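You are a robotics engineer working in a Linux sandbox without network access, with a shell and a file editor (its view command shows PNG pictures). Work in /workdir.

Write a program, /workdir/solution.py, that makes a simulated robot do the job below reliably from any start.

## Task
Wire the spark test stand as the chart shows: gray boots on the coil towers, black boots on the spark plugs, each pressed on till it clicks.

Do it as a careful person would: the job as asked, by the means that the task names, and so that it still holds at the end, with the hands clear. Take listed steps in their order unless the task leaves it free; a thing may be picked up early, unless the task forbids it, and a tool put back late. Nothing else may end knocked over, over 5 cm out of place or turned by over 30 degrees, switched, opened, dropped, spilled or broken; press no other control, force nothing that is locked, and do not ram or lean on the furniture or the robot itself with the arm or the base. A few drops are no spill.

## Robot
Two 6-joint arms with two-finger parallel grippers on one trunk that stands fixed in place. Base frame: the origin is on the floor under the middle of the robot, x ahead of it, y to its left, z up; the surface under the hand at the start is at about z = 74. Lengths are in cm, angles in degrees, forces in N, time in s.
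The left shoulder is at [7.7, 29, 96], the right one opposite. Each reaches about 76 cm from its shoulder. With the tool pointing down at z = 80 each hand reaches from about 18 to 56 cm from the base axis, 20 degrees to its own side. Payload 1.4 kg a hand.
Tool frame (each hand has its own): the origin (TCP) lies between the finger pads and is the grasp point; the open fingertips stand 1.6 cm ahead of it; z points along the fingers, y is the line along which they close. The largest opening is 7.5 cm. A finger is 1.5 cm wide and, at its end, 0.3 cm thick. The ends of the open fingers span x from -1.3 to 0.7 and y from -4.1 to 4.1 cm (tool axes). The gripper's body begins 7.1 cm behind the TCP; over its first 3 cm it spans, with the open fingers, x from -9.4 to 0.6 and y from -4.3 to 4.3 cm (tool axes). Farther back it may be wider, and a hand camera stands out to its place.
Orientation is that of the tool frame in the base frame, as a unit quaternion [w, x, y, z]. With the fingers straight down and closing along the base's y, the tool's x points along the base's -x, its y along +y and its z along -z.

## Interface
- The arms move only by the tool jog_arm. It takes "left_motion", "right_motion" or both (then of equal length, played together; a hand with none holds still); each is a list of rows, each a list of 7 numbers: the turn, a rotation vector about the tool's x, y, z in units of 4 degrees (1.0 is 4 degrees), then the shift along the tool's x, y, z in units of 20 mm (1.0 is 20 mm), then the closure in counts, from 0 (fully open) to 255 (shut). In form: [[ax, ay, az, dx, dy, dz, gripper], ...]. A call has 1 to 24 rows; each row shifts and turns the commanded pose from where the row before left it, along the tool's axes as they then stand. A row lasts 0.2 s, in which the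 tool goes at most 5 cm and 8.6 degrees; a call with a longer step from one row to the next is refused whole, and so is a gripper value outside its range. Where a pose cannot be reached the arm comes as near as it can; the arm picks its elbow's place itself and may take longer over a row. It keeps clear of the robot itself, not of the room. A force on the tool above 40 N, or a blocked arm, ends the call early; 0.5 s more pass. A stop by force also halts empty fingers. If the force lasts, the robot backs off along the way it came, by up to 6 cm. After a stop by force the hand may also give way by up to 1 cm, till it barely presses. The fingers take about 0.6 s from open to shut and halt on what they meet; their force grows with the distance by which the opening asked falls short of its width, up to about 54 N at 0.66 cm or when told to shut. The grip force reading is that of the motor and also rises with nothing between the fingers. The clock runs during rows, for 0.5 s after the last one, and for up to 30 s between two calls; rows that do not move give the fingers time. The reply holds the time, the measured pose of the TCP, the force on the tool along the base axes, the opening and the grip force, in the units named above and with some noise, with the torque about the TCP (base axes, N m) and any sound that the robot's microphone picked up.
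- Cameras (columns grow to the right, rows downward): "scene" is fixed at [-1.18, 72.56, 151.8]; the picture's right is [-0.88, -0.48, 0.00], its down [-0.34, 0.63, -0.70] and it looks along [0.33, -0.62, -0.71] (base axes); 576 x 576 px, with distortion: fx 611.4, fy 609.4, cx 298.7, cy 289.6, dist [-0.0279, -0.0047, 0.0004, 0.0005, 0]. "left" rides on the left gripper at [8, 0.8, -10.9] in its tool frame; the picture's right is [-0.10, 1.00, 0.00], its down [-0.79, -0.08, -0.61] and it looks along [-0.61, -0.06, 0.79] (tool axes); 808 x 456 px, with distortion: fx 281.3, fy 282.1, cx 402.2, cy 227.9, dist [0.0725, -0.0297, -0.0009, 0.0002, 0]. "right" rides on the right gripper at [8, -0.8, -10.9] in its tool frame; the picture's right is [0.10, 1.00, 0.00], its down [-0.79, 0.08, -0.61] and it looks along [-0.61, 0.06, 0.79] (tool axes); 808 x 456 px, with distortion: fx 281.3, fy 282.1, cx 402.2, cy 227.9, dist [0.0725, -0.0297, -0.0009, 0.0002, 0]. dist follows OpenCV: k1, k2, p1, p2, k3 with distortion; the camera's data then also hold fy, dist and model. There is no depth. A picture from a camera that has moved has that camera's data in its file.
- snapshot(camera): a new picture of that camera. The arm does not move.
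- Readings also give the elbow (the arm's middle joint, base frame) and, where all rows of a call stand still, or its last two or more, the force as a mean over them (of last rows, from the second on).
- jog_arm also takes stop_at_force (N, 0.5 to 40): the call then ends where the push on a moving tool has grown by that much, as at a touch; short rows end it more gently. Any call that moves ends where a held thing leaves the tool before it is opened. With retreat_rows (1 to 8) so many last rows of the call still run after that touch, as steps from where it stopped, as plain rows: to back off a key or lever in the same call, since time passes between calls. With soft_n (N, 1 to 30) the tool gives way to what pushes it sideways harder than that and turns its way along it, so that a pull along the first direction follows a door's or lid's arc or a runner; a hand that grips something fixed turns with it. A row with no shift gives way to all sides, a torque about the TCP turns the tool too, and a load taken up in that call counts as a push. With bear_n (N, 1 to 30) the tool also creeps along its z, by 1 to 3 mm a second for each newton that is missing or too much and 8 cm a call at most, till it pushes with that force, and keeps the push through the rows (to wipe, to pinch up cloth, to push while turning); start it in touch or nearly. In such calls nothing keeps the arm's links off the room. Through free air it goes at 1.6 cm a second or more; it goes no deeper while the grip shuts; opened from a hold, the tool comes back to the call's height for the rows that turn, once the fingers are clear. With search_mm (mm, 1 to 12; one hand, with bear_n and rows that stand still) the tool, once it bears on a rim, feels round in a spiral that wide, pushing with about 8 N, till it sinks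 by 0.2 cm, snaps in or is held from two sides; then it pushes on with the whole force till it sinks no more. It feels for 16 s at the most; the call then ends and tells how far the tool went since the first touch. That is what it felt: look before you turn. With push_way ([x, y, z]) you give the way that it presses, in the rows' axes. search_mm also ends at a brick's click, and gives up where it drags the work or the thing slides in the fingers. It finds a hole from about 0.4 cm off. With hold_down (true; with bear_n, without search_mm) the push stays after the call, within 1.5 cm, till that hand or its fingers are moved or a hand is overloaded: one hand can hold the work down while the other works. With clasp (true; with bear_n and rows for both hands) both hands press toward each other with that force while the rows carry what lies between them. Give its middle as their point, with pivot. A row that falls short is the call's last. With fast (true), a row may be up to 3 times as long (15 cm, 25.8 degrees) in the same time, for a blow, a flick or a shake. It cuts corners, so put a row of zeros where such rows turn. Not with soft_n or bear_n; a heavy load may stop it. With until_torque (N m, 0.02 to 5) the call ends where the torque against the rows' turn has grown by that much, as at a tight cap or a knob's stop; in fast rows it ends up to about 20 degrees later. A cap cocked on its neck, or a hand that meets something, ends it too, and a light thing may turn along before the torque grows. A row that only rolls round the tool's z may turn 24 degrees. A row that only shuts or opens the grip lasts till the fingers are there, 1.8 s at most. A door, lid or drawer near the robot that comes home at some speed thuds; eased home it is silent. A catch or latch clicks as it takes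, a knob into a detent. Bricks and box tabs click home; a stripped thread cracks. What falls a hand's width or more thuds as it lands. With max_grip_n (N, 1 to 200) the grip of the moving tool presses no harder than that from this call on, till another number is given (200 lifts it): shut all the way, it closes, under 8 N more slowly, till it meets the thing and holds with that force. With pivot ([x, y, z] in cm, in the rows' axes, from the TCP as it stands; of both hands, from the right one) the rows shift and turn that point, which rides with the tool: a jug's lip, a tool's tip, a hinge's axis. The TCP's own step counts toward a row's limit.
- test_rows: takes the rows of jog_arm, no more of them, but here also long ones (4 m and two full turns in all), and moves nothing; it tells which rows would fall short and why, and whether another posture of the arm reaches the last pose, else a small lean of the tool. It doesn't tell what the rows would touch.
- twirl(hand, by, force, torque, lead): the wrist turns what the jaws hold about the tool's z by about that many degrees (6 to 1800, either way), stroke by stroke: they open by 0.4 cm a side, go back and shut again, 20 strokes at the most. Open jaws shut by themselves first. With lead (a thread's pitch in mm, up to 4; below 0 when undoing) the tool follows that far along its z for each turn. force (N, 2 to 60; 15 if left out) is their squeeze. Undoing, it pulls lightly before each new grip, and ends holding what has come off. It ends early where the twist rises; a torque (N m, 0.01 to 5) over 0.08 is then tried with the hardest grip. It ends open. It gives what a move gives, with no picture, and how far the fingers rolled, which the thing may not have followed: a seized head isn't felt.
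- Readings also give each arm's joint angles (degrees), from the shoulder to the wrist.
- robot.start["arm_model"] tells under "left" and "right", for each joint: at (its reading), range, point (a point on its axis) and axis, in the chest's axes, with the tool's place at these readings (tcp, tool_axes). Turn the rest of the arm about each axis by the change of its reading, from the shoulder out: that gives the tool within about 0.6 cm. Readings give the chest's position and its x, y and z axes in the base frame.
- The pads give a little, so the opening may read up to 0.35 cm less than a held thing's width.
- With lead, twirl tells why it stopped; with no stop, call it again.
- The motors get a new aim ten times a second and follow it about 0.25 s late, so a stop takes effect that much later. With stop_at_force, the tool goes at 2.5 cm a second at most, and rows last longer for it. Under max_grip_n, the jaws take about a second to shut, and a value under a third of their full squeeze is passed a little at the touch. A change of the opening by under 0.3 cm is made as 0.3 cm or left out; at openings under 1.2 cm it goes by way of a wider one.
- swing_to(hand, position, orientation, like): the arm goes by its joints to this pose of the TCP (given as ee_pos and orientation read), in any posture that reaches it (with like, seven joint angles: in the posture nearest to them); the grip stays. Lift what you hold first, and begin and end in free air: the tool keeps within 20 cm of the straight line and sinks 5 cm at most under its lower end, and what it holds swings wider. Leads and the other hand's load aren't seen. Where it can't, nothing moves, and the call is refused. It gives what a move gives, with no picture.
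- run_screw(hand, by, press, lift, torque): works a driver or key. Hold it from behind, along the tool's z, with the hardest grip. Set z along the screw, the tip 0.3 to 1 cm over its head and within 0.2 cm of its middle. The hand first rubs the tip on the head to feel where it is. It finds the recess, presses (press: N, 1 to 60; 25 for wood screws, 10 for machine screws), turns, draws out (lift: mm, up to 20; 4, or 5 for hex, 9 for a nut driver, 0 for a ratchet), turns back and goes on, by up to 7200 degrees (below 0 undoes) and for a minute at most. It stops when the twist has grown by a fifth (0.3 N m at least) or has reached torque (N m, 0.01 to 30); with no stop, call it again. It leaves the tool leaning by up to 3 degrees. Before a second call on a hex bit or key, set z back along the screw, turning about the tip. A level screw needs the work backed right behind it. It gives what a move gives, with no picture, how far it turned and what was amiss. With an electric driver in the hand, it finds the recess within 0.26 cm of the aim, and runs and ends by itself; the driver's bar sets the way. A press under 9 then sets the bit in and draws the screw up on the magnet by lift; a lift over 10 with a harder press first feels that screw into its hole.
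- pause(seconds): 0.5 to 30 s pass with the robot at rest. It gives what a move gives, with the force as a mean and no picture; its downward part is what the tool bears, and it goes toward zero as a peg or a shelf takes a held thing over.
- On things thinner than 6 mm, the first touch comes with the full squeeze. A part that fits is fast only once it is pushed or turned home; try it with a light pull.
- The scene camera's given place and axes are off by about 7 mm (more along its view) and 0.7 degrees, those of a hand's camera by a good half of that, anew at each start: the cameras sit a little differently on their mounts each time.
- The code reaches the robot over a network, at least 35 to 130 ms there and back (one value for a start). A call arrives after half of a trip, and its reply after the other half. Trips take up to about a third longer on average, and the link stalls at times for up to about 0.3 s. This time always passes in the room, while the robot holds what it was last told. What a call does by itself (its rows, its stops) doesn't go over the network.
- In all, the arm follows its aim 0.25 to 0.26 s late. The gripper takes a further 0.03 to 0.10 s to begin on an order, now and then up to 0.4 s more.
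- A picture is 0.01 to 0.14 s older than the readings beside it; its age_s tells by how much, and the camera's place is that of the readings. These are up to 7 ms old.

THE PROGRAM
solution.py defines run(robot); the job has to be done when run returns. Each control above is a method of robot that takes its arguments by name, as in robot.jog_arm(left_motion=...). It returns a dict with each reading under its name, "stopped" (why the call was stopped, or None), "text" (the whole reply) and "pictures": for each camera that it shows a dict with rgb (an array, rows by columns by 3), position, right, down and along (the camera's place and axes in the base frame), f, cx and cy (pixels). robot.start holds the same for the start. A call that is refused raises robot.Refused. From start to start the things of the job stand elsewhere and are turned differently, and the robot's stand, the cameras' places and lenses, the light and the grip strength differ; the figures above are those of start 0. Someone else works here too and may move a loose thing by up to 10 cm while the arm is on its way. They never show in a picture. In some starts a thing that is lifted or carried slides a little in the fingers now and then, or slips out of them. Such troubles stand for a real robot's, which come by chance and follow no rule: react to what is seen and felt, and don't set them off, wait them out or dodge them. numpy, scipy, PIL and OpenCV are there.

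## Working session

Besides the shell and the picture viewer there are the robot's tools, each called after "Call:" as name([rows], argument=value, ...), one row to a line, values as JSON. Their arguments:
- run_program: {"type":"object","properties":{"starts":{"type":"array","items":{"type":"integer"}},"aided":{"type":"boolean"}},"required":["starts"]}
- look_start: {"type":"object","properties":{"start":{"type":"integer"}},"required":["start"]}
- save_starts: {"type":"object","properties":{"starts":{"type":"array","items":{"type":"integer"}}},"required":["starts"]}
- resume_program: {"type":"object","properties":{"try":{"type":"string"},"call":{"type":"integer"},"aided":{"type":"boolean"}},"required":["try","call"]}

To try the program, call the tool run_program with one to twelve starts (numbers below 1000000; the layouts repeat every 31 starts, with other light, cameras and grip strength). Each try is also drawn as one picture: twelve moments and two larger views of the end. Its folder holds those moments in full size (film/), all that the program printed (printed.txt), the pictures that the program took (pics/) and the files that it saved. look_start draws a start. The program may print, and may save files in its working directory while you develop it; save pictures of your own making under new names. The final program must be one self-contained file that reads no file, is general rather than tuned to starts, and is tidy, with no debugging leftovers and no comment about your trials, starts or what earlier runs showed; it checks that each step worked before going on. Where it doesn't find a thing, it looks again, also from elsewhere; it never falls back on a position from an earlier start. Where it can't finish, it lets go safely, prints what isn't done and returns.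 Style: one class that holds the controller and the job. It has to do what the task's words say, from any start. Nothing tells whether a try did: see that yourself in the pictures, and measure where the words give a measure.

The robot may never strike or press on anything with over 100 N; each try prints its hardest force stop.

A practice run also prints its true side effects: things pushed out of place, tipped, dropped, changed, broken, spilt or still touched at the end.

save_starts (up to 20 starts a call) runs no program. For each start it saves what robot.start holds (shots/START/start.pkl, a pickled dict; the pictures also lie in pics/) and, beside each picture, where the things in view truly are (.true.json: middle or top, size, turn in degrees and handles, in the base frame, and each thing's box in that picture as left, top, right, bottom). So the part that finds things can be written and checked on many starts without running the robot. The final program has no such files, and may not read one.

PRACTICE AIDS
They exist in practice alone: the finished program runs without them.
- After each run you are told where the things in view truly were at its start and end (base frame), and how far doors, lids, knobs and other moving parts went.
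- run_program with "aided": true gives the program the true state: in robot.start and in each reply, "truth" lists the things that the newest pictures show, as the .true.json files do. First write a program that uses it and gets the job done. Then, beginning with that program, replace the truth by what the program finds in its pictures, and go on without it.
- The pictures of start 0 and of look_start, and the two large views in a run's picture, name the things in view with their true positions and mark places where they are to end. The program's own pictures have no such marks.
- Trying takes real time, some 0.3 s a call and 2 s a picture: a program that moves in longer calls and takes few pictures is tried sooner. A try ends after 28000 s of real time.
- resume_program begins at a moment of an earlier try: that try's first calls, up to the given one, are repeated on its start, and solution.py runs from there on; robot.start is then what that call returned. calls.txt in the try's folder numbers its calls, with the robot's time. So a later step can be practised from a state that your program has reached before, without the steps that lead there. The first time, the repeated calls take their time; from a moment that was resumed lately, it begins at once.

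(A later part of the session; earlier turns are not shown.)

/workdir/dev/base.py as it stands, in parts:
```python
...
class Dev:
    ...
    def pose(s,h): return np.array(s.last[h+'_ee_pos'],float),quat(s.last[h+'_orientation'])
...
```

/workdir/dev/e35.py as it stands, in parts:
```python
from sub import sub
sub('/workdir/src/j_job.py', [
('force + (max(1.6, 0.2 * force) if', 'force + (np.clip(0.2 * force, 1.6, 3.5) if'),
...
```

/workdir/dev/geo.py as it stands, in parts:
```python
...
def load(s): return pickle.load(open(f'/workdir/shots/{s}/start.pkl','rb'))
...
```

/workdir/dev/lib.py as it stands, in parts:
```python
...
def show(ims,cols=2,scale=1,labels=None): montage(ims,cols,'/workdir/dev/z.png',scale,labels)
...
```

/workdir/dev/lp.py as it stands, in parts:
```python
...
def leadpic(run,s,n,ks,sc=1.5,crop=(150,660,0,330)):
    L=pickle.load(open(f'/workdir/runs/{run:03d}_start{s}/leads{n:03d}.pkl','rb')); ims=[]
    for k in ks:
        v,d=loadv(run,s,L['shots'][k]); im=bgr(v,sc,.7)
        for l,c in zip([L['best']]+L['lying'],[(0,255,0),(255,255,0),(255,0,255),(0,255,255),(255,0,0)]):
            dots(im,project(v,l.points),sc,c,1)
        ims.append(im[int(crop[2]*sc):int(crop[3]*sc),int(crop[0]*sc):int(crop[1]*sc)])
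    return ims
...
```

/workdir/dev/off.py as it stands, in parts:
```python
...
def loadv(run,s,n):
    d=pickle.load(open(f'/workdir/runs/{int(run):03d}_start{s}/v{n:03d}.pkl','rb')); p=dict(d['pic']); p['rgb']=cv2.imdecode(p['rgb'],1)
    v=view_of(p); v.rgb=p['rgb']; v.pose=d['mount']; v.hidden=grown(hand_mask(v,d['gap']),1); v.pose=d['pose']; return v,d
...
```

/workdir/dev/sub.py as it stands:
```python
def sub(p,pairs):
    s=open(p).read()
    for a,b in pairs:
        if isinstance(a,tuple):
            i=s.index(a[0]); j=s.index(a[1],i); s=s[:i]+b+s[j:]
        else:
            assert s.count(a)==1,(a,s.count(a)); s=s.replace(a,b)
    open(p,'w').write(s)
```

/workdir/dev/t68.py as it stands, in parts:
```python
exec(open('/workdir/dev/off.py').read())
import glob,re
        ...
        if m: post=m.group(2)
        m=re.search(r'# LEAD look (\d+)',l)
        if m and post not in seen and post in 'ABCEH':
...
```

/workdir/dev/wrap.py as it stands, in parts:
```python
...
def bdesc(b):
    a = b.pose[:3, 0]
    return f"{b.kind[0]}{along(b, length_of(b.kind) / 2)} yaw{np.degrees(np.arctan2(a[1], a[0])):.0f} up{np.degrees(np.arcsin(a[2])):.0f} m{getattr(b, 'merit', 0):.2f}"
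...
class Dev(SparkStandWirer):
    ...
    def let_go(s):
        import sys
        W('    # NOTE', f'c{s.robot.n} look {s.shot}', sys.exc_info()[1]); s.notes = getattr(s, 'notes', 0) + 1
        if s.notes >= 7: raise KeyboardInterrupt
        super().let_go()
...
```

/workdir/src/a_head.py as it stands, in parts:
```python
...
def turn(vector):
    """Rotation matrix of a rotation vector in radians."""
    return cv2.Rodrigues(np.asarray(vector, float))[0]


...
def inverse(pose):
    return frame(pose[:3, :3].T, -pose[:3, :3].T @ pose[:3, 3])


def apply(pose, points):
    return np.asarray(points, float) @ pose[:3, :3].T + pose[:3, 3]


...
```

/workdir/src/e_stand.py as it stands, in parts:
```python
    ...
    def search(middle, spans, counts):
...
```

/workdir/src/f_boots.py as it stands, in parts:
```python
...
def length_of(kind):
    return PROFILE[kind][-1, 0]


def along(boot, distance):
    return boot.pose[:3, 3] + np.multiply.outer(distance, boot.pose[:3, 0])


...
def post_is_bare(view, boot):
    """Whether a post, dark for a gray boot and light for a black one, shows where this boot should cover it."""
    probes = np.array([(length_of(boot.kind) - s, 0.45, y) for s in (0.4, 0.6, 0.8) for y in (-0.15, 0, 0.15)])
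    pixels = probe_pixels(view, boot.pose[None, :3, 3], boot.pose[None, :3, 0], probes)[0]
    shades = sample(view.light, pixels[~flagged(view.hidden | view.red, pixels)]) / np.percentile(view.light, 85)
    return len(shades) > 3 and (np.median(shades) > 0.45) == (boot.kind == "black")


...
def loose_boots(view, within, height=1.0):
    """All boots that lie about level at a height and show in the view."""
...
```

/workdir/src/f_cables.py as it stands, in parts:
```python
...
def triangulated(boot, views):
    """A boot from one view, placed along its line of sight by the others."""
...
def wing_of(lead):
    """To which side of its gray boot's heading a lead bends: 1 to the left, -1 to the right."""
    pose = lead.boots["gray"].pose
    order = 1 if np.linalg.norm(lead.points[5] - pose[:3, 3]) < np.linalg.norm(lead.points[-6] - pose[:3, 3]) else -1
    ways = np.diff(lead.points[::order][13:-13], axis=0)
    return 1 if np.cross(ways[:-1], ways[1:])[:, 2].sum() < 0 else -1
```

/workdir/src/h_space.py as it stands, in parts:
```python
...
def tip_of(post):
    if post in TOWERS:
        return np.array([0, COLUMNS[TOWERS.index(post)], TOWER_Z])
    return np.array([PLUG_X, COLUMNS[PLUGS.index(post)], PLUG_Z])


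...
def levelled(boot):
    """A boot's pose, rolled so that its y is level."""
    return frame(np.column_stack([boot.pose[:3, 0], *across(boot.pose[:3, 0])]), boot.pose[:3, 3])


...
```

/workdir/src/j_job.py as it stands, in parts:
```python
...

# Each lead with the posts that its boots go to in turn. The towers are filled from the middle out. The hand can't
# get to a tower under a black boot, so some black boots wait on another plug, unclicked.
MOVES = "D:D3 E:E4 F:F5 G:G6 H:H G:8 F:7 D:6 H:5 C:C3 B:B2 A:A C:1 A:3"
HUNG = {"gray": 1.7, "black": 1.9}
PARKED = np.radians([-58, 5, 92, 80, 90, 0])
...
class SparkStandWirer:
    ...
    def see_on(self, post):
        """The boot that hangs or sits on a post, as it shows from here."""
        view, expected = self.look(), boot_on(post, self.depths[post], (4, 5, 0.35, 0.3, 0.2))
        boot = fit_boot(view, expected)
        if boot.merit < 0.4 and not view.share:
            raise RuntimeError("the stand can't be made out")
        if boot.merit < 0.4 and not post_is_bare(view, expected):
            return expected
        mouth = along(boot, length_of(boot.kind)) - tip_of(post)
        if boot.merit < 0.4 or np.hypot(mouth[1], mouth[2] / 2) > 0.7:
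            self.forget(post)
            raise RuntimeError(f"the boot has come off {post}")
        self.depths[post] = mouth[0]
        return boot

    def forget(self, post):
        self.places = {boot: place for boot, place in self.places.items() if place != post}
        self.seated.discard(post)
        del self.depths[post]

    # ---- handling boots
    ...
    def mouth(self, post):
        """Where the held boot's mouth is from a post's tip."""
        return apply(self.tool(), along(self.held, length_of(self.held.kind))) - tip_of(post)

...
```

```bash
cd /workdir; cat > /tmp/ed.py <<'E'
import sys; sys.path.insert(0,'/workdir/dev')
from sub import sub
sub('/workdir/src/j_job.py',[
('''# Each lead with the posts that its boots go to in turn. The towers are filled from the middle out. The hand can't
# get to a tower under a black boot, so some black boots wait on another plug, unclicked.
MOVES = "D:D3 E:E4 F:F5 G:G6 H:H G:8 F:7 D:6 H:5 C:C3 B:B2 A:A C:1 A:3"
''','''# Each lead with the posts that its boots go to in turn. The towers are filled from the middle out. At a tower the
# hand needs the plug above it and those next to that one bare, so some black boots wait on another plug, unclicked.
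MOVES = "D:D5 C:C4 B:B3 A:A B:2 C:1 D:3 E:E4 F:F5 G:G6 H:H G:8 F:7 D:6 H:5 A:3"
'''),
(('''        if boot.merit < 0.4 and not view.share:
''','''    def forget('''),
'''        mouth = along(boot, length_of(boot.kind)) - tip_of(post)
        if boot.merit > 0.4 and np.hypot(mouth[1], mouth[2] / 2) < 0.7:
            self.depths[post] = mouth[0]
            return boot
        if not view.share:
            raise RuntimeError("the stand can't be made out")
        if post not in self.seated and (boot.merit > 0.8 or post_is_bare(view, expected)):
            self.forget(post)
            raise RuntimeError(f"the boot has come off {post}")
        return expected

''')])
sub('/workdir/dev/wrap.py',[('s.notes >= 7','s.notes >= 12')])
E
python /tmp/ed.py; sed -n '1516,$p' runs/035_start524/log.txt | grep -v "^      c[0-9]" | cut -c1-190; cat src/f_cables.py
```

```text
== op 23 A->A c1261 t1685 real 3119
    travel c1262 t1690 l [-4.89 25.78 15.96] y-90 l0 p-0 err [ 0.03 -0.06  0.03] q [ 15. -17. 136.  55.  90. -74.]
    look 218 c1263 l share 0.85 at [-4.95 25.63 15.93] y-90 l-0 p0 corr [-0.09 -0.09 -0.05] [-0.16  0.2   0.01] gap 2.87 cpu 1.4
    travel c1264 t1693 l [15.11 25.78 15.96] y-90 l0 p-0 err [ 0.18 -0.18  0.12] q [  8.  26.  89.  59.  91. -81.]
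    look 219 c1265 l share 0.88 at [15.09 25.4  16.07] y-90 l0 p0 corr [-0.2  -0.21 -0.  ] [-0.19  0.05 -0.19] gap 2.87 cpu 1.2
    travel c1266 t1696 l [13.11 39.78 15.96] y-90 l0 p-0 err [0.07 0.13 0.23] q [ -14.   24.   92.   59.   91. -103.]
    look 220 c1267 l share -1.00 at [13.18 39.91 16.19] y-90 l-0 p-0 corr [0. 0. 0.] [0. 0. 0.] gap 2.87 cpu 1.1
    travel c1268 t1700 l [-5.06 39.53 15.96] y-75 l0 p-0 err [-0.01 -0.03  0.02] q [ -25.  -11.  132.   54.   91. -100.]
    look 221 c1269 l share -1.00 at [-5.07 39.5  15.98] y-76 l-0 p0 corr [0. 0. 0.] [0. 0. 0.] gap 2.87 cpu 1.1
    loose g[11.93 23.75  0.63] yaw-52 up2 m0.94; b[ 9.84 22.97  1.08] yaw-83 up-1 m0.90; g[ 7.04 26.12  0.99] yaw-137 up-1 m0.58
    plan g[11.93 23.75  0.63] yaw-52 up2 m0.94 -> left cost 1.61 grip [1.45 0.12 0.95] y0 l-7 p9 cpu 0.1
    # LEAD look 221 g[11.93 23.75  0.63] yaw-52 up2 m0.94 wing 1 ends 2 others 0
    plan g[11.93 23.75  0.63] yaw-52 up2 m0.94 -> left cost 1.61 grip [1.45 0.12 0.95] y0 l-7 p9 cpu 0.1
    # PINCHPLAN cost 0.64 [ 5.11 35.13  1.66] y99 l0 p-0
    plan g[11.93 23.75  0.63] yaw-52 up2 m0.94 -> left cost 0.85 grip [2.57 0.12 1.  ] y-0 l-7 p-4 cpu 0.1
    plan g[11.93 23.75  0.63] yaw-52 up2 m0.94 -> left cost 0.85 grip [2.57 0.12 1.  ] y-0 l-7 p-4 cpu 0.1
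    travel c1271 t1707 l [12.67 23.99  6.61] y-52 l-7 p-2 err [0.2  0.   0.29] q [  7.  40.  90.  51.  87. -44.]
    look 222 c1272 l share 0.74 at [12.94 23.85  6.97] y-52 l-7 p-2 corr [ 0.07 -0.15  0.07] [-0.08 -0.06 -0.06] gap 3.17 cpu 1.4
    plan g[11.77 23.46  0.95] yaw-53 up-0 m0.97 -> left cost 1.06 grip [2.48 0.24 0.97] y0 l-14 p1 cpu 0.1
    reach c1274 [13.01 23.9   3.93] y-53 l-14 p1 [0.13 0.   0.19] [-0.12  0.01 -0.07] F [-1.8, 0.4, 0.3]
    look 223 c1275 l share 0.83 at [13.04 23.91  3.89] y-53 l-14 p1 corr [0.15 0.   0.03] [ 0.05  0.11 -0.24] gap 3.17 cpu 1.4
    reach c1278 [12.7  23.61  1.92] y-54 l-14 p0 [-0.15 -0.06  0.15] [-0.16 -0.04 -0.03] [-0.13 -0.05 -0.04] F [3.3, -0.1, 1.6]
    look 224 c1279 l share 0.86 at [12.58 23.66  1.89] y-53 l-14 p0 corr [0.02 0.1  0.01] [-0.03  0.11 -0.02] gap 3.17 cpu 1.3
    boot g[11.79 23.43  1.04] yaw-53 up-1 m0.98 
    squeeze gap 1.25 52.2
    follow c1281 [13.62 24.19  5.47] y-53 l-14 p1 F [0.3, -0.9, -3.3] gap 1.25
    # LAY (1, 0.0)
    follow c1282 [-0.93 25.68 23.16] y-89 l-0 p1 F [2.6, 0.8, 2.1] gap 1.25
    travel c1282 t1720 l [-1.   25.73 23.11] y-90 l0 p1 err [ 0.07 -0.05  0.05] q [ 12. -11. 115.  70.  89. -77.]
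    follow c1283 [-2.79 25.61  2.68] y-90 l0 p1 F [-2.0, 0.2, 3.7] gap 1.25
    reach c1285 [-2.86 25.66  5.16] y-90 l0 p1 [ 0.04 -0.04  0.09] F [-0.3, 0.4, 1.1]
    reach c1286 [-2.82 25.62  8.25] y-90 l0 p1 [-0.05 -0.    0.04] F [0.0, 0.1, -1.6]
    travel c1287 t1728 l [-4.89 25.78 15.96] y-90 l0 p-0 err [-0.17 -0.05 -0.04] q [ 15. -18. 137.  55.  91. -74.]
    look 225 c1288 l share 0.88 at [-5.14 25.65 15.86] y-90 l-0 p0 corr [-0.07 -0.08 -0.06] [-0.22  0.18  0.08] gap 3.23 cpu 1.3
    travel c1289 t1732 l [15.11 25.78 15.96] y-90 l0 p-0 err [ 0.11 -0.14  0.11] q [  8.  26.  90.  58.  91. -81.]
    look 226 c1290 l share 0.90 at [15.03 25.43 16.08] y-90 l1 p0 corr [-0.19 -0.21  0.01] [-0.2   0.08 -0.21] gap 3.23 cpu 1.3
    travel c1291 t1735 l [13.11 39.78 15.96] y-90 l0 p-0 err [-0.03 -0.01 -0.15] q [ -14.   24.   94.   58.   91. -103.]
    look 227 c1292 l share -1.00 at [13.09 39.77 15.81] y-90 l-0 p-0 corr [0. 0. 0.] [0. 0. 0.] gap 3.23 cpu 1.2
    travel c1293 t1738 l [-5.06 39.53 15.96] y-75 l0 p-0 err [-0.01 -0.06  0.01] q [ -25.  -11.  132.   54.   91. -100.]
    look 228 c1294 l share -1.00 at [-5.07 39.46 15.97] y-75 l-0 p-0 corr [0. 0. 0.] [0. 0. 0.] gap 3.23 cpu 1.1
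    loose b[-5.34 26.44  0.66] yaw-130 up-5 m0.98; g[-2.77 25.14  0.7 ] yaw-97 up1 m0.96
    plan g[-2.77 25.14  0.7 ] yaw-97 up1 m0.96 -> left cost 0.34 grip [1.45 0.   0.96] y-0 l0 p9 cpu 0.1
    # LEAD look 228 g[-2.77 25.14  0.7 ] yaw-97 up1 m0.96 wing 1 ends 2 others 0
    plan g[-2.77 25.14  0.7 ] yaw-97 up1 m0.96 -> left cost 0.34 grip [1.45 0.   0.96] y-0 l0 p9 cpu 0.1
    plan g[-2.77 25.14  0.7 ] yaw-97 up1 m0.96 -> left cost 0.34 grip [1.45 0.   0.96] y-0 l0 p9 cpu 0.1
    travel c1295 t1743 l [-2.68 25.91  6.64] y-97 l0 p10 err [0.02 0.08 0.11] q [  5.  -1. 147.  30.  81. -91.]
    look 229 c1296 l share 0.78 at [-2.65 25.95  6.73] y-97 l0 p10 corr [ 0.02 -0.04 -0.03] [ 0.02 -0.12 -0.03] gap 3.23 cpu 1.3
    plan g[-2.81 24.98  1.02] yaw-95 up1 m0.89 -> left cost 0.45 grip [1.45 0.12 0.95] y0 l-7 p9 cpu 0.1
    reach c1297 [-1.87 25.58  4.08] y-95 l-7 p10 [-0.1   0.03  0.05] F [-1.7, 1.2, 0.2]
    look 230 c1298 l share 0.90 at [-1.85 25.65  4.17] y-95 l-6 p9 corr [0.12 0.05 0.04] [-0.03 -0.3   0.21] gap 3.23 cpu 1.4
    reach c1300 [-2.18 25.59  1.94] y-96 l-7 p11 [-0.08  0.18  0.16] [0.03 0.02 0.02] F [-1.1, -0.1, 1.5]
    look 231 c1301 l share 0.97 at [-2.11 25.46  1.9 ] y-97 l-7 p11 corr [ 0.03 -0.15 -0.05] [ 0.07 -0.04 -0.02] gap 3.23 cpu 1.2
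    boot g[-2.83 24.89  1.03] yaw-97 up1 m0.98 
    squeeze gap 1.22 52.2
    follow c1303 [-1.74 25.48  6.01] y-96 l-7 p11 F [3.8, -0.8, -2.4] gap 1.22
    follow c1304 [-6.23 26.55 25.06] y-75 l-0 p10 F [1.6, -1.2, 2.0] gap 1.22
    travel c1304 t1755 l [-6.17 26.61 24.96] y-74 l0 p9 err [-0.06 -0.06  0.1 ] q [  4. -23. 119.  76.  82. -70.]
    follow c1306 [-5.52 22.03  5.09] y-0 l0 p10 F [-0.1, 0.1, 1.6] gap 1.22
    follow c1307 [-3.94 14.35  5.62] y-0 l-14 p10 F [-0.5, -0.1, 1.3] gap 1.75
    travel c1307 t1764 l [-4.03 14.23  4.7 ] y0 l-14 p9 err [0.09 0.12 0.92] q [ 21.   2. 149.   9.  82.  24.]
    look 232 c1308 l share 0.89 at [-3.92 14.48  5.57] y-0 l-14 p10 corr [ 0.02  0.12 -0.04] [ 0.06 -0.16  0.16] gap 1.75 cpu 1.5
    held moved 0.04 grip [1.46 0.02 0.96] y-0 l0 p9 mouth [-1.16 14.24  4.7 ] 
    reach c1309 [-4.04 14.26  4.69] y-0 l-14 p9 [0.16 0.1  0.14] F [-1.5, 1.2, 1.5]
    reach c1311 [-3.34 14.26  4.69] y-0 l-14 p9 [0.06 0.21 0.12] [ 0.01  0.   -0.05] F [0.2, 0.9, 0.7]
    look 233 c1312 l share 0.90 at [-3.27 14.26  4.6 ] y-0 l-14 p9 corr [ 0.06 -0.   -0.05] [-0.01 -0.01 -0.02] gap 1.91 cpu 1.2
    held moved 0.01 grip [1.47 0.03 0.96] y-0 l0 p9 mouth [-0.53 13.99  3.68] 
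    slide A 3.2
      !! call 1327 None ['heard: snap']
    reach c1332 [-0.62 15.91  9.54] y-1 l-13 p9 [ 0.14 -1.35  0.1 ] [ 0.   -0.36  0.13] [-0.   -0.09  0.02] F [3.3, -0.2, -0.6]
    look 234 c1333 l share 0.82 at [-0.77 15.74  9.7 ] y-1 l-12 p9 corr [-0.15 -0.07  0.14] [ 0.16 -0.02  0.15] gap 3.2 cpu 1.5
    seen A g[-0.48 14.04  3.77] yaw-2 up0 m1.04 mouth [ 1.62 -0.02  0.01]
    travel c1334 t1790 l [-3.22 20.11 12.21] y-0 l0 p-0 err [-0.1   0.03  0.03] q [ 14.   1. 131.  43.  91.  15.]
    look 235 c1335 l share 0.78 at [-3.31 19.99 12.23] y0 l-0 p0 corr [ 0.   -0.15 -0.01] [-0.16 -0.15 -0.03] gap 3.2 cpu 1.4
    travel c1336 t1797 l [-4.38 22.88 12.21] y-60 l0 p-0 err [0.01 0.   0.21] q [ 19.  -6. 136.  44.  91. -40.]
    look 236 c1337 l share 0.95 at [-4.43 22.87 12.47] y-60 l0 p0 corr [-0.06 -0.01  0.05] [-0.07  0.02 -0.03] gap 3.2 cpu 1.2
    loose b[-0.34 10.01  0.85] yaw-35 up-1 m0.86; g[ 7.14 -4.48  0.88] yaw-77 up-3 m0.75; g[5.96 1.51 1.15] yaw-79 up3 m-0.13
    # BLACK look 236 b[-0.34 10.01  0.85] yaw-35 up-1 m0.86
    plan b[-0.34 10.01  0.85] yaw-35 up-1 m0.86 -> left cost 20.39 grip [2.6  0.09 0.74] y-0 l-7 p32 cpu 0.3
    # NOTE c1337 look 236 the hand can't get at the black boot
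== end 1796.9 3265.4513459205627


# ------------------------------------------------------------------ cables

STEP, NODES = 0.8, 41
LYING = np.interp(np.arange(NODES), [0, 12, 28, 40], [0.95, 0.35, 0.35, 0.95])  # heights along a lead that lies flat
GIRTH = np.r_[1.0, 1, 1, 0.9, 0.7, [CABLE] * NODES, 0.7, 0.9, 1, 1, 1]  # radii along a lead, from mouth to mouth


def triangulated(boot, views):
    """A boot from one view, placed along its line of sight by the others."""
    sight = np.r_[0, 0, 0, unit(boot.eye - along(boot, 0.0)) @ boot.pose[:3, :3]]
    found, merits = copy(boot), [boot.merit]
    found.covariance = boot.covariance + 0.8 * np.outer(sight, sight)
    for view in views:
        hidden = flagged(view.hidden, project(view, along(found, np.array([-1.5, 0, 2])))).any()
        if np.linalg.norm(view.pose[:3, 3] - boot.eye) > 4 and not hidden:
            again = fit_boot(view, loosened(found, 2, 0.15))
            merits.append(again.merit)
            if again.merit > 0.6:
                found = again
    found.merit = np.mean(sorted(merits)[-2:])
    return found


def off_cable(view, points):
    """From 0 for points on the middle of a cable in the picture to 1 for points clear of all red; NaN if unseen."""
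    if not hasattr(view, "inset"):
        inside, outside = (cv2.distanceTransform(np.uint8(mask), cv2.DIST_L2, 5) for mask in (view.red, ~view.red))
        view.inset = cv2.GaussianBlur(inside - outside, (0, 0), 0.8)
    pixels, depth = project(view, points), (points - view.pose[:3, 3]) @ view.pose[:3, 2]
    miss = np.clip((CABLE - sample(view.inset, pixels) * depth / view.focal[0]) / 0.6, 0, 1)
    return np.where(flagged(view.hidden, pixels), np.nan, miss ** 1.5)


def trace(views, boot, others):
    """Points along a boot's cable and their misfit, by a beam search for a gently bent way to another boot."""
    random = np.random.default_rng(0)
    ends = np.array([along(other, 0.0) for other in others if other.kind != boot.kind] + [99 * Z])
    paths = along(boot, 0.0) + random.normal(0, [0.1, 0.1, 0.25], (60, 1, 3))
    ways, costs = np.tile(-boot.pose[:3, 0], (60, 1)), np.zeros(60)
    for node in range(1, NODES):
        parent = np.repeat(np.arange(len(costs)), 5000 // len(costs))
        supple = 0.16 + 0.24 * np.exp(-((node - NODES / 2) / 5) ** 4)
        swerve = random.normal(0, [1.3, 1.3, 0.8], (len(parent), 3)) * random.uniform(0.1, 1.3, (len(parent), 1))
        way = unit(ways[parent] + supple * swerve)
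        points = paths[parent, -1] + STEP * way
        misses = np.array([off_cable(view, points) for view in views])
        short = np.linalg.norm(points[:, None] - ends, axis=2).min(axis=1) - (NODES - node) * STEP
        cost = (costs[parent] + 0.12 * ((way - ways[parent]) ** 2 @ [1, 1, 2.5]) / supple ** 2
                + 2 * (np.nansum(misses, axis=0) + 0.3) / (np.isfinite(misses).sum(axis=0) + 0.5)
                + 0.03 * np.abs(points[:, 2] - LYING[node]) + 0.1 * np.clip(short, 0, 3) ** 2)
        order = np.argsort(cost)[:2500]
        cells = np.rint(np.c_[points * 2, way * 2.5])[order] @ 601.0 ** np.arange(6)[::-1]
        keep = order[np.sort(np.unique(cells, return_index=True)[1])[:250]]
        paths, ways, costs = np.concatenate([paths[parent[keep]], points[keep, None]], axis=1), way[keep], cost[keep]
    return paths[0], costs[0]


def apart(first, second):
    """Distances, as seen from above, between two sets of points."""
    return np.linalg.norm(first[:, None, :2] - second[None, :, :2], axis=2)


def traced_leads(views, boots):
    """The leads that these boots belong to: each with its boots by kind, and points from mouth to mouth."""
    found, leads = [(*trace(views, boot, boots), boot) for boot in boots], []
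    for cable, misfit, boot in sorted(found, key=lambda entry: entry[1] - 15 * entry[2].merit):
        overlaps = [(apart(cable, lead.points).min(axis=1) < 0.7).mean() + 0.35 * (lead.boots.get(boot.kind) is boot)
                    for lead in leads]
        if misfit > 45 + 80 * max(boot.merit - 0.7, 0) or max(overlaps, default=0) > 0.6:
            continue
        misses = [np.linalg.norm(along(other, 0.0) - cable[-1]) + 9 * (other.kind == boot.kind) for other in boots]
        ends = [boots[np.argmin(misses)]] * int(min(misses) < 3)
        stations = STEP * np.arange(1, 6)
        beyond = along(ends[0], stations) if ends else cable[-1] + np.outer(stations, unit(cable[-1] - cable[-4]) * [1, 1, 0])
        points = np.vstack([along(boot, stations[::-1]), cable, beyond])
        glow = [np.where(off_cable(view, points) < 0.3,
                         np.log(sample(cv2.dilate(view.tint, np.ones((3, 3))), project(view, points)) + 9), np.nan)
                for view in views]
        leads.append(SimpleNamespace(boots={end.kind: end for end in ends + [boot]}, points=points, glow=np.array(glow),
                                     on_top=False))
    return leads


def beneath(lead, other):
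    """From 0 to 1: how clearly a lead passes under another somewhere. It is lower there, and in the other's shadow."""
    distance, lower = apart(lead.points, other.points), other.points[:, 2] - lead.points[:, 2:]
    darker, signs = other.glow[:, None] - lead.glow[:, :, None], [0.0]
    for i, j in np.argwhere((distance == minimum_filter(distance, 7)) & (distance < 0.75) & (abs(lower) < 3.5)):
        near = (distance < 1.7) & np.outer(*(abs(np.arange(len(GIRTH)) - node) < 3 for node in (i, j)))
        signs.append(lower[i, j] / 1.5 + 20 * np.nansum(darker[:, near]) / (np.isfinite(darker[:, near]).sum() + 5)
                     + 1.5 * (other.on_top - lead.on_top))
    return np.tanh(max(signs)) * (lead is not other)


def lie_of(lead):
    """A level frame between a lead's boots; its x points away from the bend."""
    middle = lead.points[[2, -3]].mean(axis=0)
    way = middle - lead.points[20:31].mean(axis=0)
    return boot_pose([*middle[:2], 1.0], np.arctan2(way[1], way[0]))


def wing_of(lead):
    """To which side of its gray boot's heading a lead bends: 1 to the left, -1 to the right."""
    pose = lead.boots["gray"].pose
    order = 1 if np.linalg.norm(lead.points[5] - pose[:3, 3]) < np.linalg.norm(lead.points[-6] - pose[:3, 3]) else -1
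    ways = np.diff(lead.points[::order][13:-13], axis=0)
    return 1 if np.cross(ways[:-1], ways[1:])[:, 2].sum() < 0 else -1
```

```bash
cd /workdir/dev; cat two.py | head -40; cat lp.py; python two.py f 2 35:524:218,219,225,228,233,235
```

```text
# two.py mode cols run:start:n ...
from vv import *
mode=sys.argv[1]; ims=[]; lab=[]
for a in sys.argv[3:]:
    run,s,ns=a.split(':')
    for n in ids(ns):
        v,d=loadv(run,s,n); sc={'z':2.2,'f':1,'m':1.3,'s':.66}[mode]; im=bgr(v,sc,.7)
        if mode in 'fm':
            try: dots(im,project(v,clear_edges(v,stand_model(),v.hidden|v.red)[0]),sc,(0,255,255),0)
            except Exception: pass
        for b in d['loose']: draw_boot(im,v,b,sc)
        for pose,b0,b in d['fits'][-1:]:
            v.pose=pose; draw_boot(im,v,b,sc,False)
        if d['held'] is not None:
            v.pose=d['mount']; h=d['held']; dots(im,np.vstack([rim_pixels(v,h,0,CABLE),rim_pixels(v,h,*PROFILE[h.kind][-1])]),sc,(0,255,0),1)
        if mode=='z': im=im[int(70*sc):int(270*sc),int(335*sc):int(470*sc)]
        if mode=='m': im=im[0:int(300*sc),int(230*sc):int(575*sc)]
        ims.append(im); lab.append(f'{s}:{n}')
show(ims,int(sys.argv[2]),1,lab)
import sys,pickle; sys.path.insert(0,'/workdir/dev')
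from vv import *
def leadpic(run,s,n,ks,sc=1.5,crop=(150,660,0,330)):
    L=pickle.load(open(f'/workdir/runs/{run:03d}_start{s}/leads{n:03d}.pkl','rb')); ims=[]
    for k in ks:
        v,d=loadv(run,s,L['shots'][k]); im=bgr(v,sc,.7)
        for l,c in zip([L['best']]+L['lying'],[(0,255,0),(255,255,0),(255,0,255),(0,255,255),(255,0,0)]):
            dots(im,project(v,l.points),sc,c,1)
        ims.append(im[int(crop[2]*sc):int(crop[3]*sc),int(crop[0]*sc):int(crop[1]*sc)])
    return ims
if __name__=='__main__':
    ims=[]
    for a in sys.argv[1:]:
        run,s,n,ks=a.split(':'); ims+=leadpic(int(run),int(s),int(n),[int(k) for k in ks])
    show(ims,2,1,['']*len(ims))
```

View /workdir/dev/z.png

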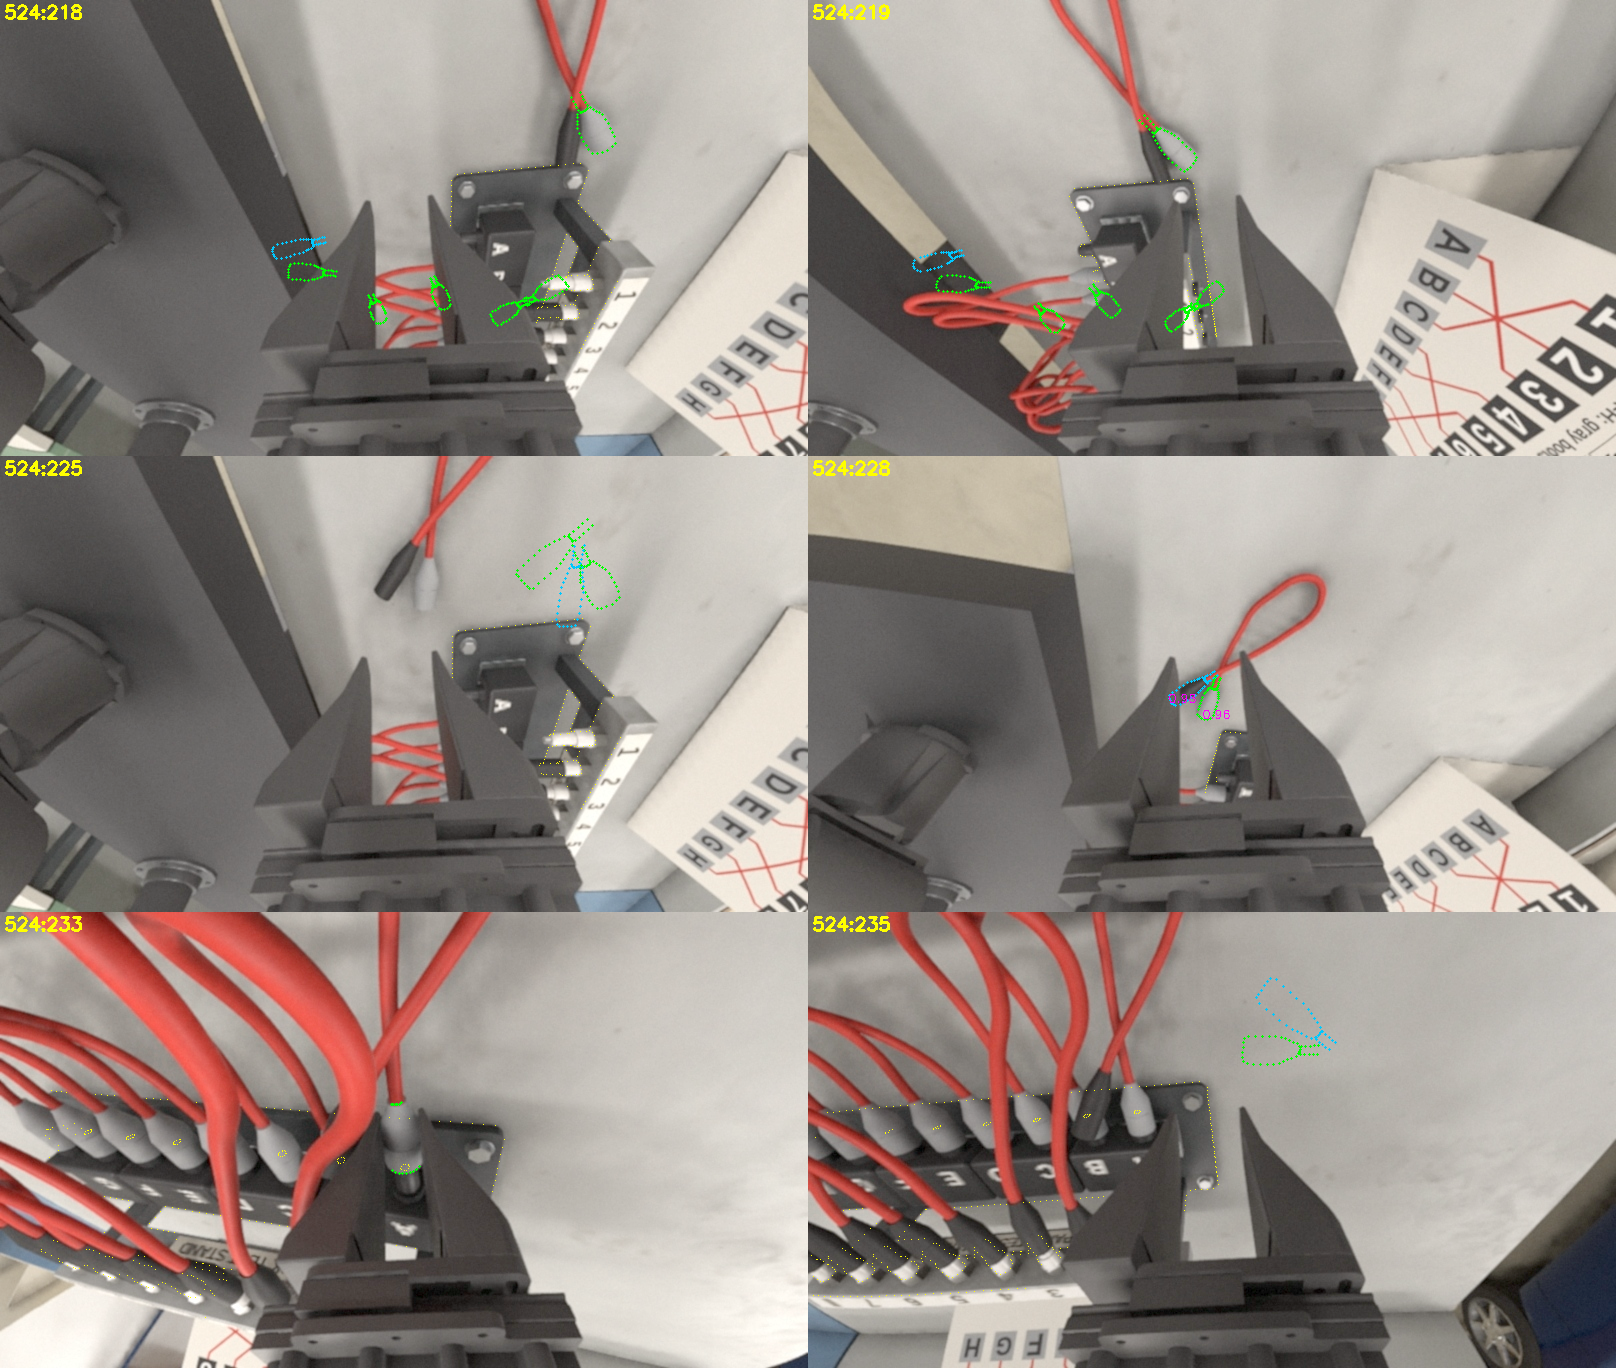

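```bash
cd /workdir; sed -n 228,246p src/j_job.py; cat > dev/t70.py <<'E'
import glob,re,numpy as np
R=[]
for f in sorted(glob.glob('/workdir/runs/0[23][0-9]_*/log.txt')):
    run=int(f.split('/')[3][:3]); s=int(f.split('/')[3].split('start')[1])
    if run<29: continue
    tower=None; want=False
    for l in open(f):
        m=re.match(r'\s+seen ([A-H]) ',l)
        if m: tower=m[1]
        m=re.match(r'\s+# BLACK look (\d+) b\[(.*?)\] yaw(\S+) up(\S+) m(\S+)',l)
        if m and tower:
            y=14-4*'ABCDEFGH'.index(tower); sd=np.sign(y); p=[float(x) for x in m[2].split()]
            R.append([run,s,s%31,tower,int(m[1]),p[0],round((p[1]-y)*sd,1),p[2],int(m[3])*sd,int(m[4]),float(m[5])]); tower=None; want=True
        m=re.match(r'\s+plan b.* cost (\S+)',l)
        if m and want: R[-1].append(float(m[1])); want=False
print(len(R),np.percentile([r[6] for r in R],[0,2,5,25,50,75,95,100]),np.percentile([r[-1] for r in R],[50,75,90,95,98]))
for r in sorted(R,key=lambda r:r[6]):
    if r[6]<3.5 or r[7]>1.6 or r[-1]>4: print(*r)
E
python dev/t70.py; cat > dev/t71.py <<'E'
exec(open('/workdir/dev/off.py').read())
V=[loadv(35,524,n)[0] for n in (235,236)]
for h in (1,3.5,6):
    for v in V:
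        for b in loose_boots(v,32,h):
            if b.kind=='black': print(h,bdesc(b),'->',bdesc(triangulated(b,V)))
E
python dev/t71.py
```

```text
        eye = self.mount[self.hand][:3, 3] + (distance + extra)[:, None] * unit([-0.33, 0, 1])
        poses = frame(axes, target - (axes @ eye[:, :, None])[..., 0])
        dislike = (swing / 60) ** 2 + ((pitch - 5) / 50) ** 2 + (lean / 40) ** 2 + (extra / 10) ** 2
        return poses[(self.strain(self.hand, poses, 3.5, self.obstacles(), 2.5) * 3 + dislike).argmin()]

    def survey(self, spots, heights=(1.0,), earlier=()):
        """Look at each (place, heading, distance) and note the loose boots at these heights; returns all the views."""
        views = list(earlier)
        for place, heading, distance in spots:
            self.travel(self.viewpoint(place, heading, distance))
            view = self.look(place=abs(place[1]) < 35)
            view.hidden |= grown(covered(view, [boot_hull(boot) for boot in self.mounted()]), 4)
            view.boots = [boot for height in heights for boot in loose_boots(view, distance + 14, height)]
            views.append(view)
        self.loose = distinct([triangulated(boot, views) for boot in distinct([b for view in views for b in view.boots])])
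        self.cables = np.zeros((0, 4))
        return views

    def mounted(self, but=None):
409 [-8.6   3.7   5.34  7.    7.8   9.4  10.4  14.2 ] [0.15   0.3    1.644  2.606  3.3688]
34 475 10 A 219 -2.99 -8.6 0.86 -26 0 1.01 8.29
35 524 28 A 236 -0.34 -4.0 0.85 -35 -1 0.86 20.39
29 177 22 F 134 -2.76 -2.9 3.4 -53 0 0.59 5.84
31 337 27 G 85 -1.75 3.0 0.81 44 -1 1.03 6.24
29 105 12 A 282 0.01 3.6 0.88 12 0 0.27 6.1
31 326 16 A 225 -0.13 6.7 1.62 2 -3 0.85 0.2
33 437 3 F 68 -2.58 10.8 1.98 30 -13 1.01 0.0
1 b[-0.35  9.98  1.09] yaw-36 up4 m0.76 -> b[-0.35  9.98  1.09] yaw-36 up4 m0.76
3.5 b[-1.31 11.06  3.36] yaw-35 up0 m0.81 -> b[-1.31 11.06  3.36] yaw-35 up0 m0.81
6 b[-2.31 12.17  5.98] yaw-34 up3 m0.77 -> b[-2.31 12.17  5.98] yaw-34 up3 m0.77
6 b[10.59  7.22  6.05] yaw16 up4 m0.70 -> b[10.59  7.22  6.05] yaw16 up4 m0.70
6 b[-0.9  11.48  5.83] yaw8 up-0 m0.66 -> b[-0.9  11.48  5.83] yaw8 up-0 m0.66
```

```bash
cd /workdir; cat > dev/t72.py <<'E'
exec(open('/workdir/dev/off.py').read())
import glob,re
R=[]
for f in sorted(glob.glob('/workdir/runs/0[23][0-9]_*/log.txt')):
    run=int(f.split('/')[3][:3]); s=int(f.split('/')[3].split('start')[1])
    if run<29: continue
    tower=None; n=None
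    for l in open(f):
        m=re.search(r'# LEAD look (\d+)',l)
        if m: n=int(m[1])
        m=re.match(r'\s+seen ([A-H]) ',l)
        if m: tower=m[1]
        m=re.match(r'\s+# BLACK look (\d+) b\[(.*?)\] yaw(\S+) up(\S+) m(\S+)',l)
        if m and tower and n:
            y=14-4*'ABCDEFGH'.index(tower); sd=np.sign(y); p=[float(x) for x in m[2].split()]
            L=pickle.load(open(f.replace('log.txt',f'leads{n:03d}.pkl'),'rb'))['best']; g=L.boots['gray']
            order = 1 if np.linalg.norm(L.points[5] - g.pose[:3, 3]) < np.linalg.norm(L.points[-6] - g.pose[:3, 3]) else -1
            P=apply(inverse(levelled(g)),L.points[::order])
            R.append((round(P[-4,1]*sd,1),run,s,tower,n,len(L.boots),wing_of(L)*sd,round((p[1]-y)*sd,1),p[2])); tower=None
for r in sorted(R)[:25]: print(*r)
print(np.percentile([r[0] for r in R],[5,10,25,50,75,90]))
E
python dev/t72.py
```

```text
-14.1 31 328 F 83 1 -1 7.6 1.11
-6.2 29 177 F 124 2 1 -2.9 3.4
-5.8 33 438 B 174 2 1 9.9 0.79
-2.2 35 524 A 228 2 1 -4.0 0.85
-1.9 33 464 B 150 2 1 6.7 1.02
-1.4 35 506 A 179 1 1 7.9 0.76
-0.0 31 337 G 77 2 1 3.0 0.81
0.0 34 475 A 203 2 1 -8.6 0.86
0.1 29 105 A 259 1 1 3.6 0.88
2.2 35 497 G 83 2 1 8.9 0.84
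2.3 33 449 F 50 2 1 7.1 0.85
2.3 35 520 G 77 2 1 4.3 0.82
2.4 33 436 G 75 2 1 10.7 0.79
2.4 33 438 H 103 2 1 10.1 0.81
2.6 33 442 E 26 2 1 4.8 0.92
2.6 34 466 G 68 2 1 8.8 0.86
2.6 34 473 F 44 2 1 6.4 0.83
2.6 35 506 B 158 2 1 7.0 0.86
2.9 31 315 H 94 2 1 7.6 0.79
2.9 33 436 F 57 2 1 11.1 0.87
2.9 33 449 H 87 2 1 7.9 0.57
2.9 33 457 E 27 2 1 10.5 0.96
3.0 31 319 H 99 2 1 10.2 0.78
3.1 33 436 H 94 2 1 7.3 0.73
3.2 29 83 C 128 2 1 7.6 0.96
[2.9  3.66 4.3  4.5  5.7  7.6 ]
```

```bash
cd /workdir/dev; cat > t73.py <<'E'
from lp import *
ims=[];lab=[]
for run,s,n in [(29,177,124),(33,438,174),(33,464,150),(35,506,179),(31,337,77),(34,475,203),(29,105,259),(31,328,83)]:
    ims+=leadpic(run,s,n,[0,3],1.0,(200,600,0,330)); lab+=[f'{s}']*2
show(ims,4,1,lab)
E
python t73.py
```

```text
(no output)
```

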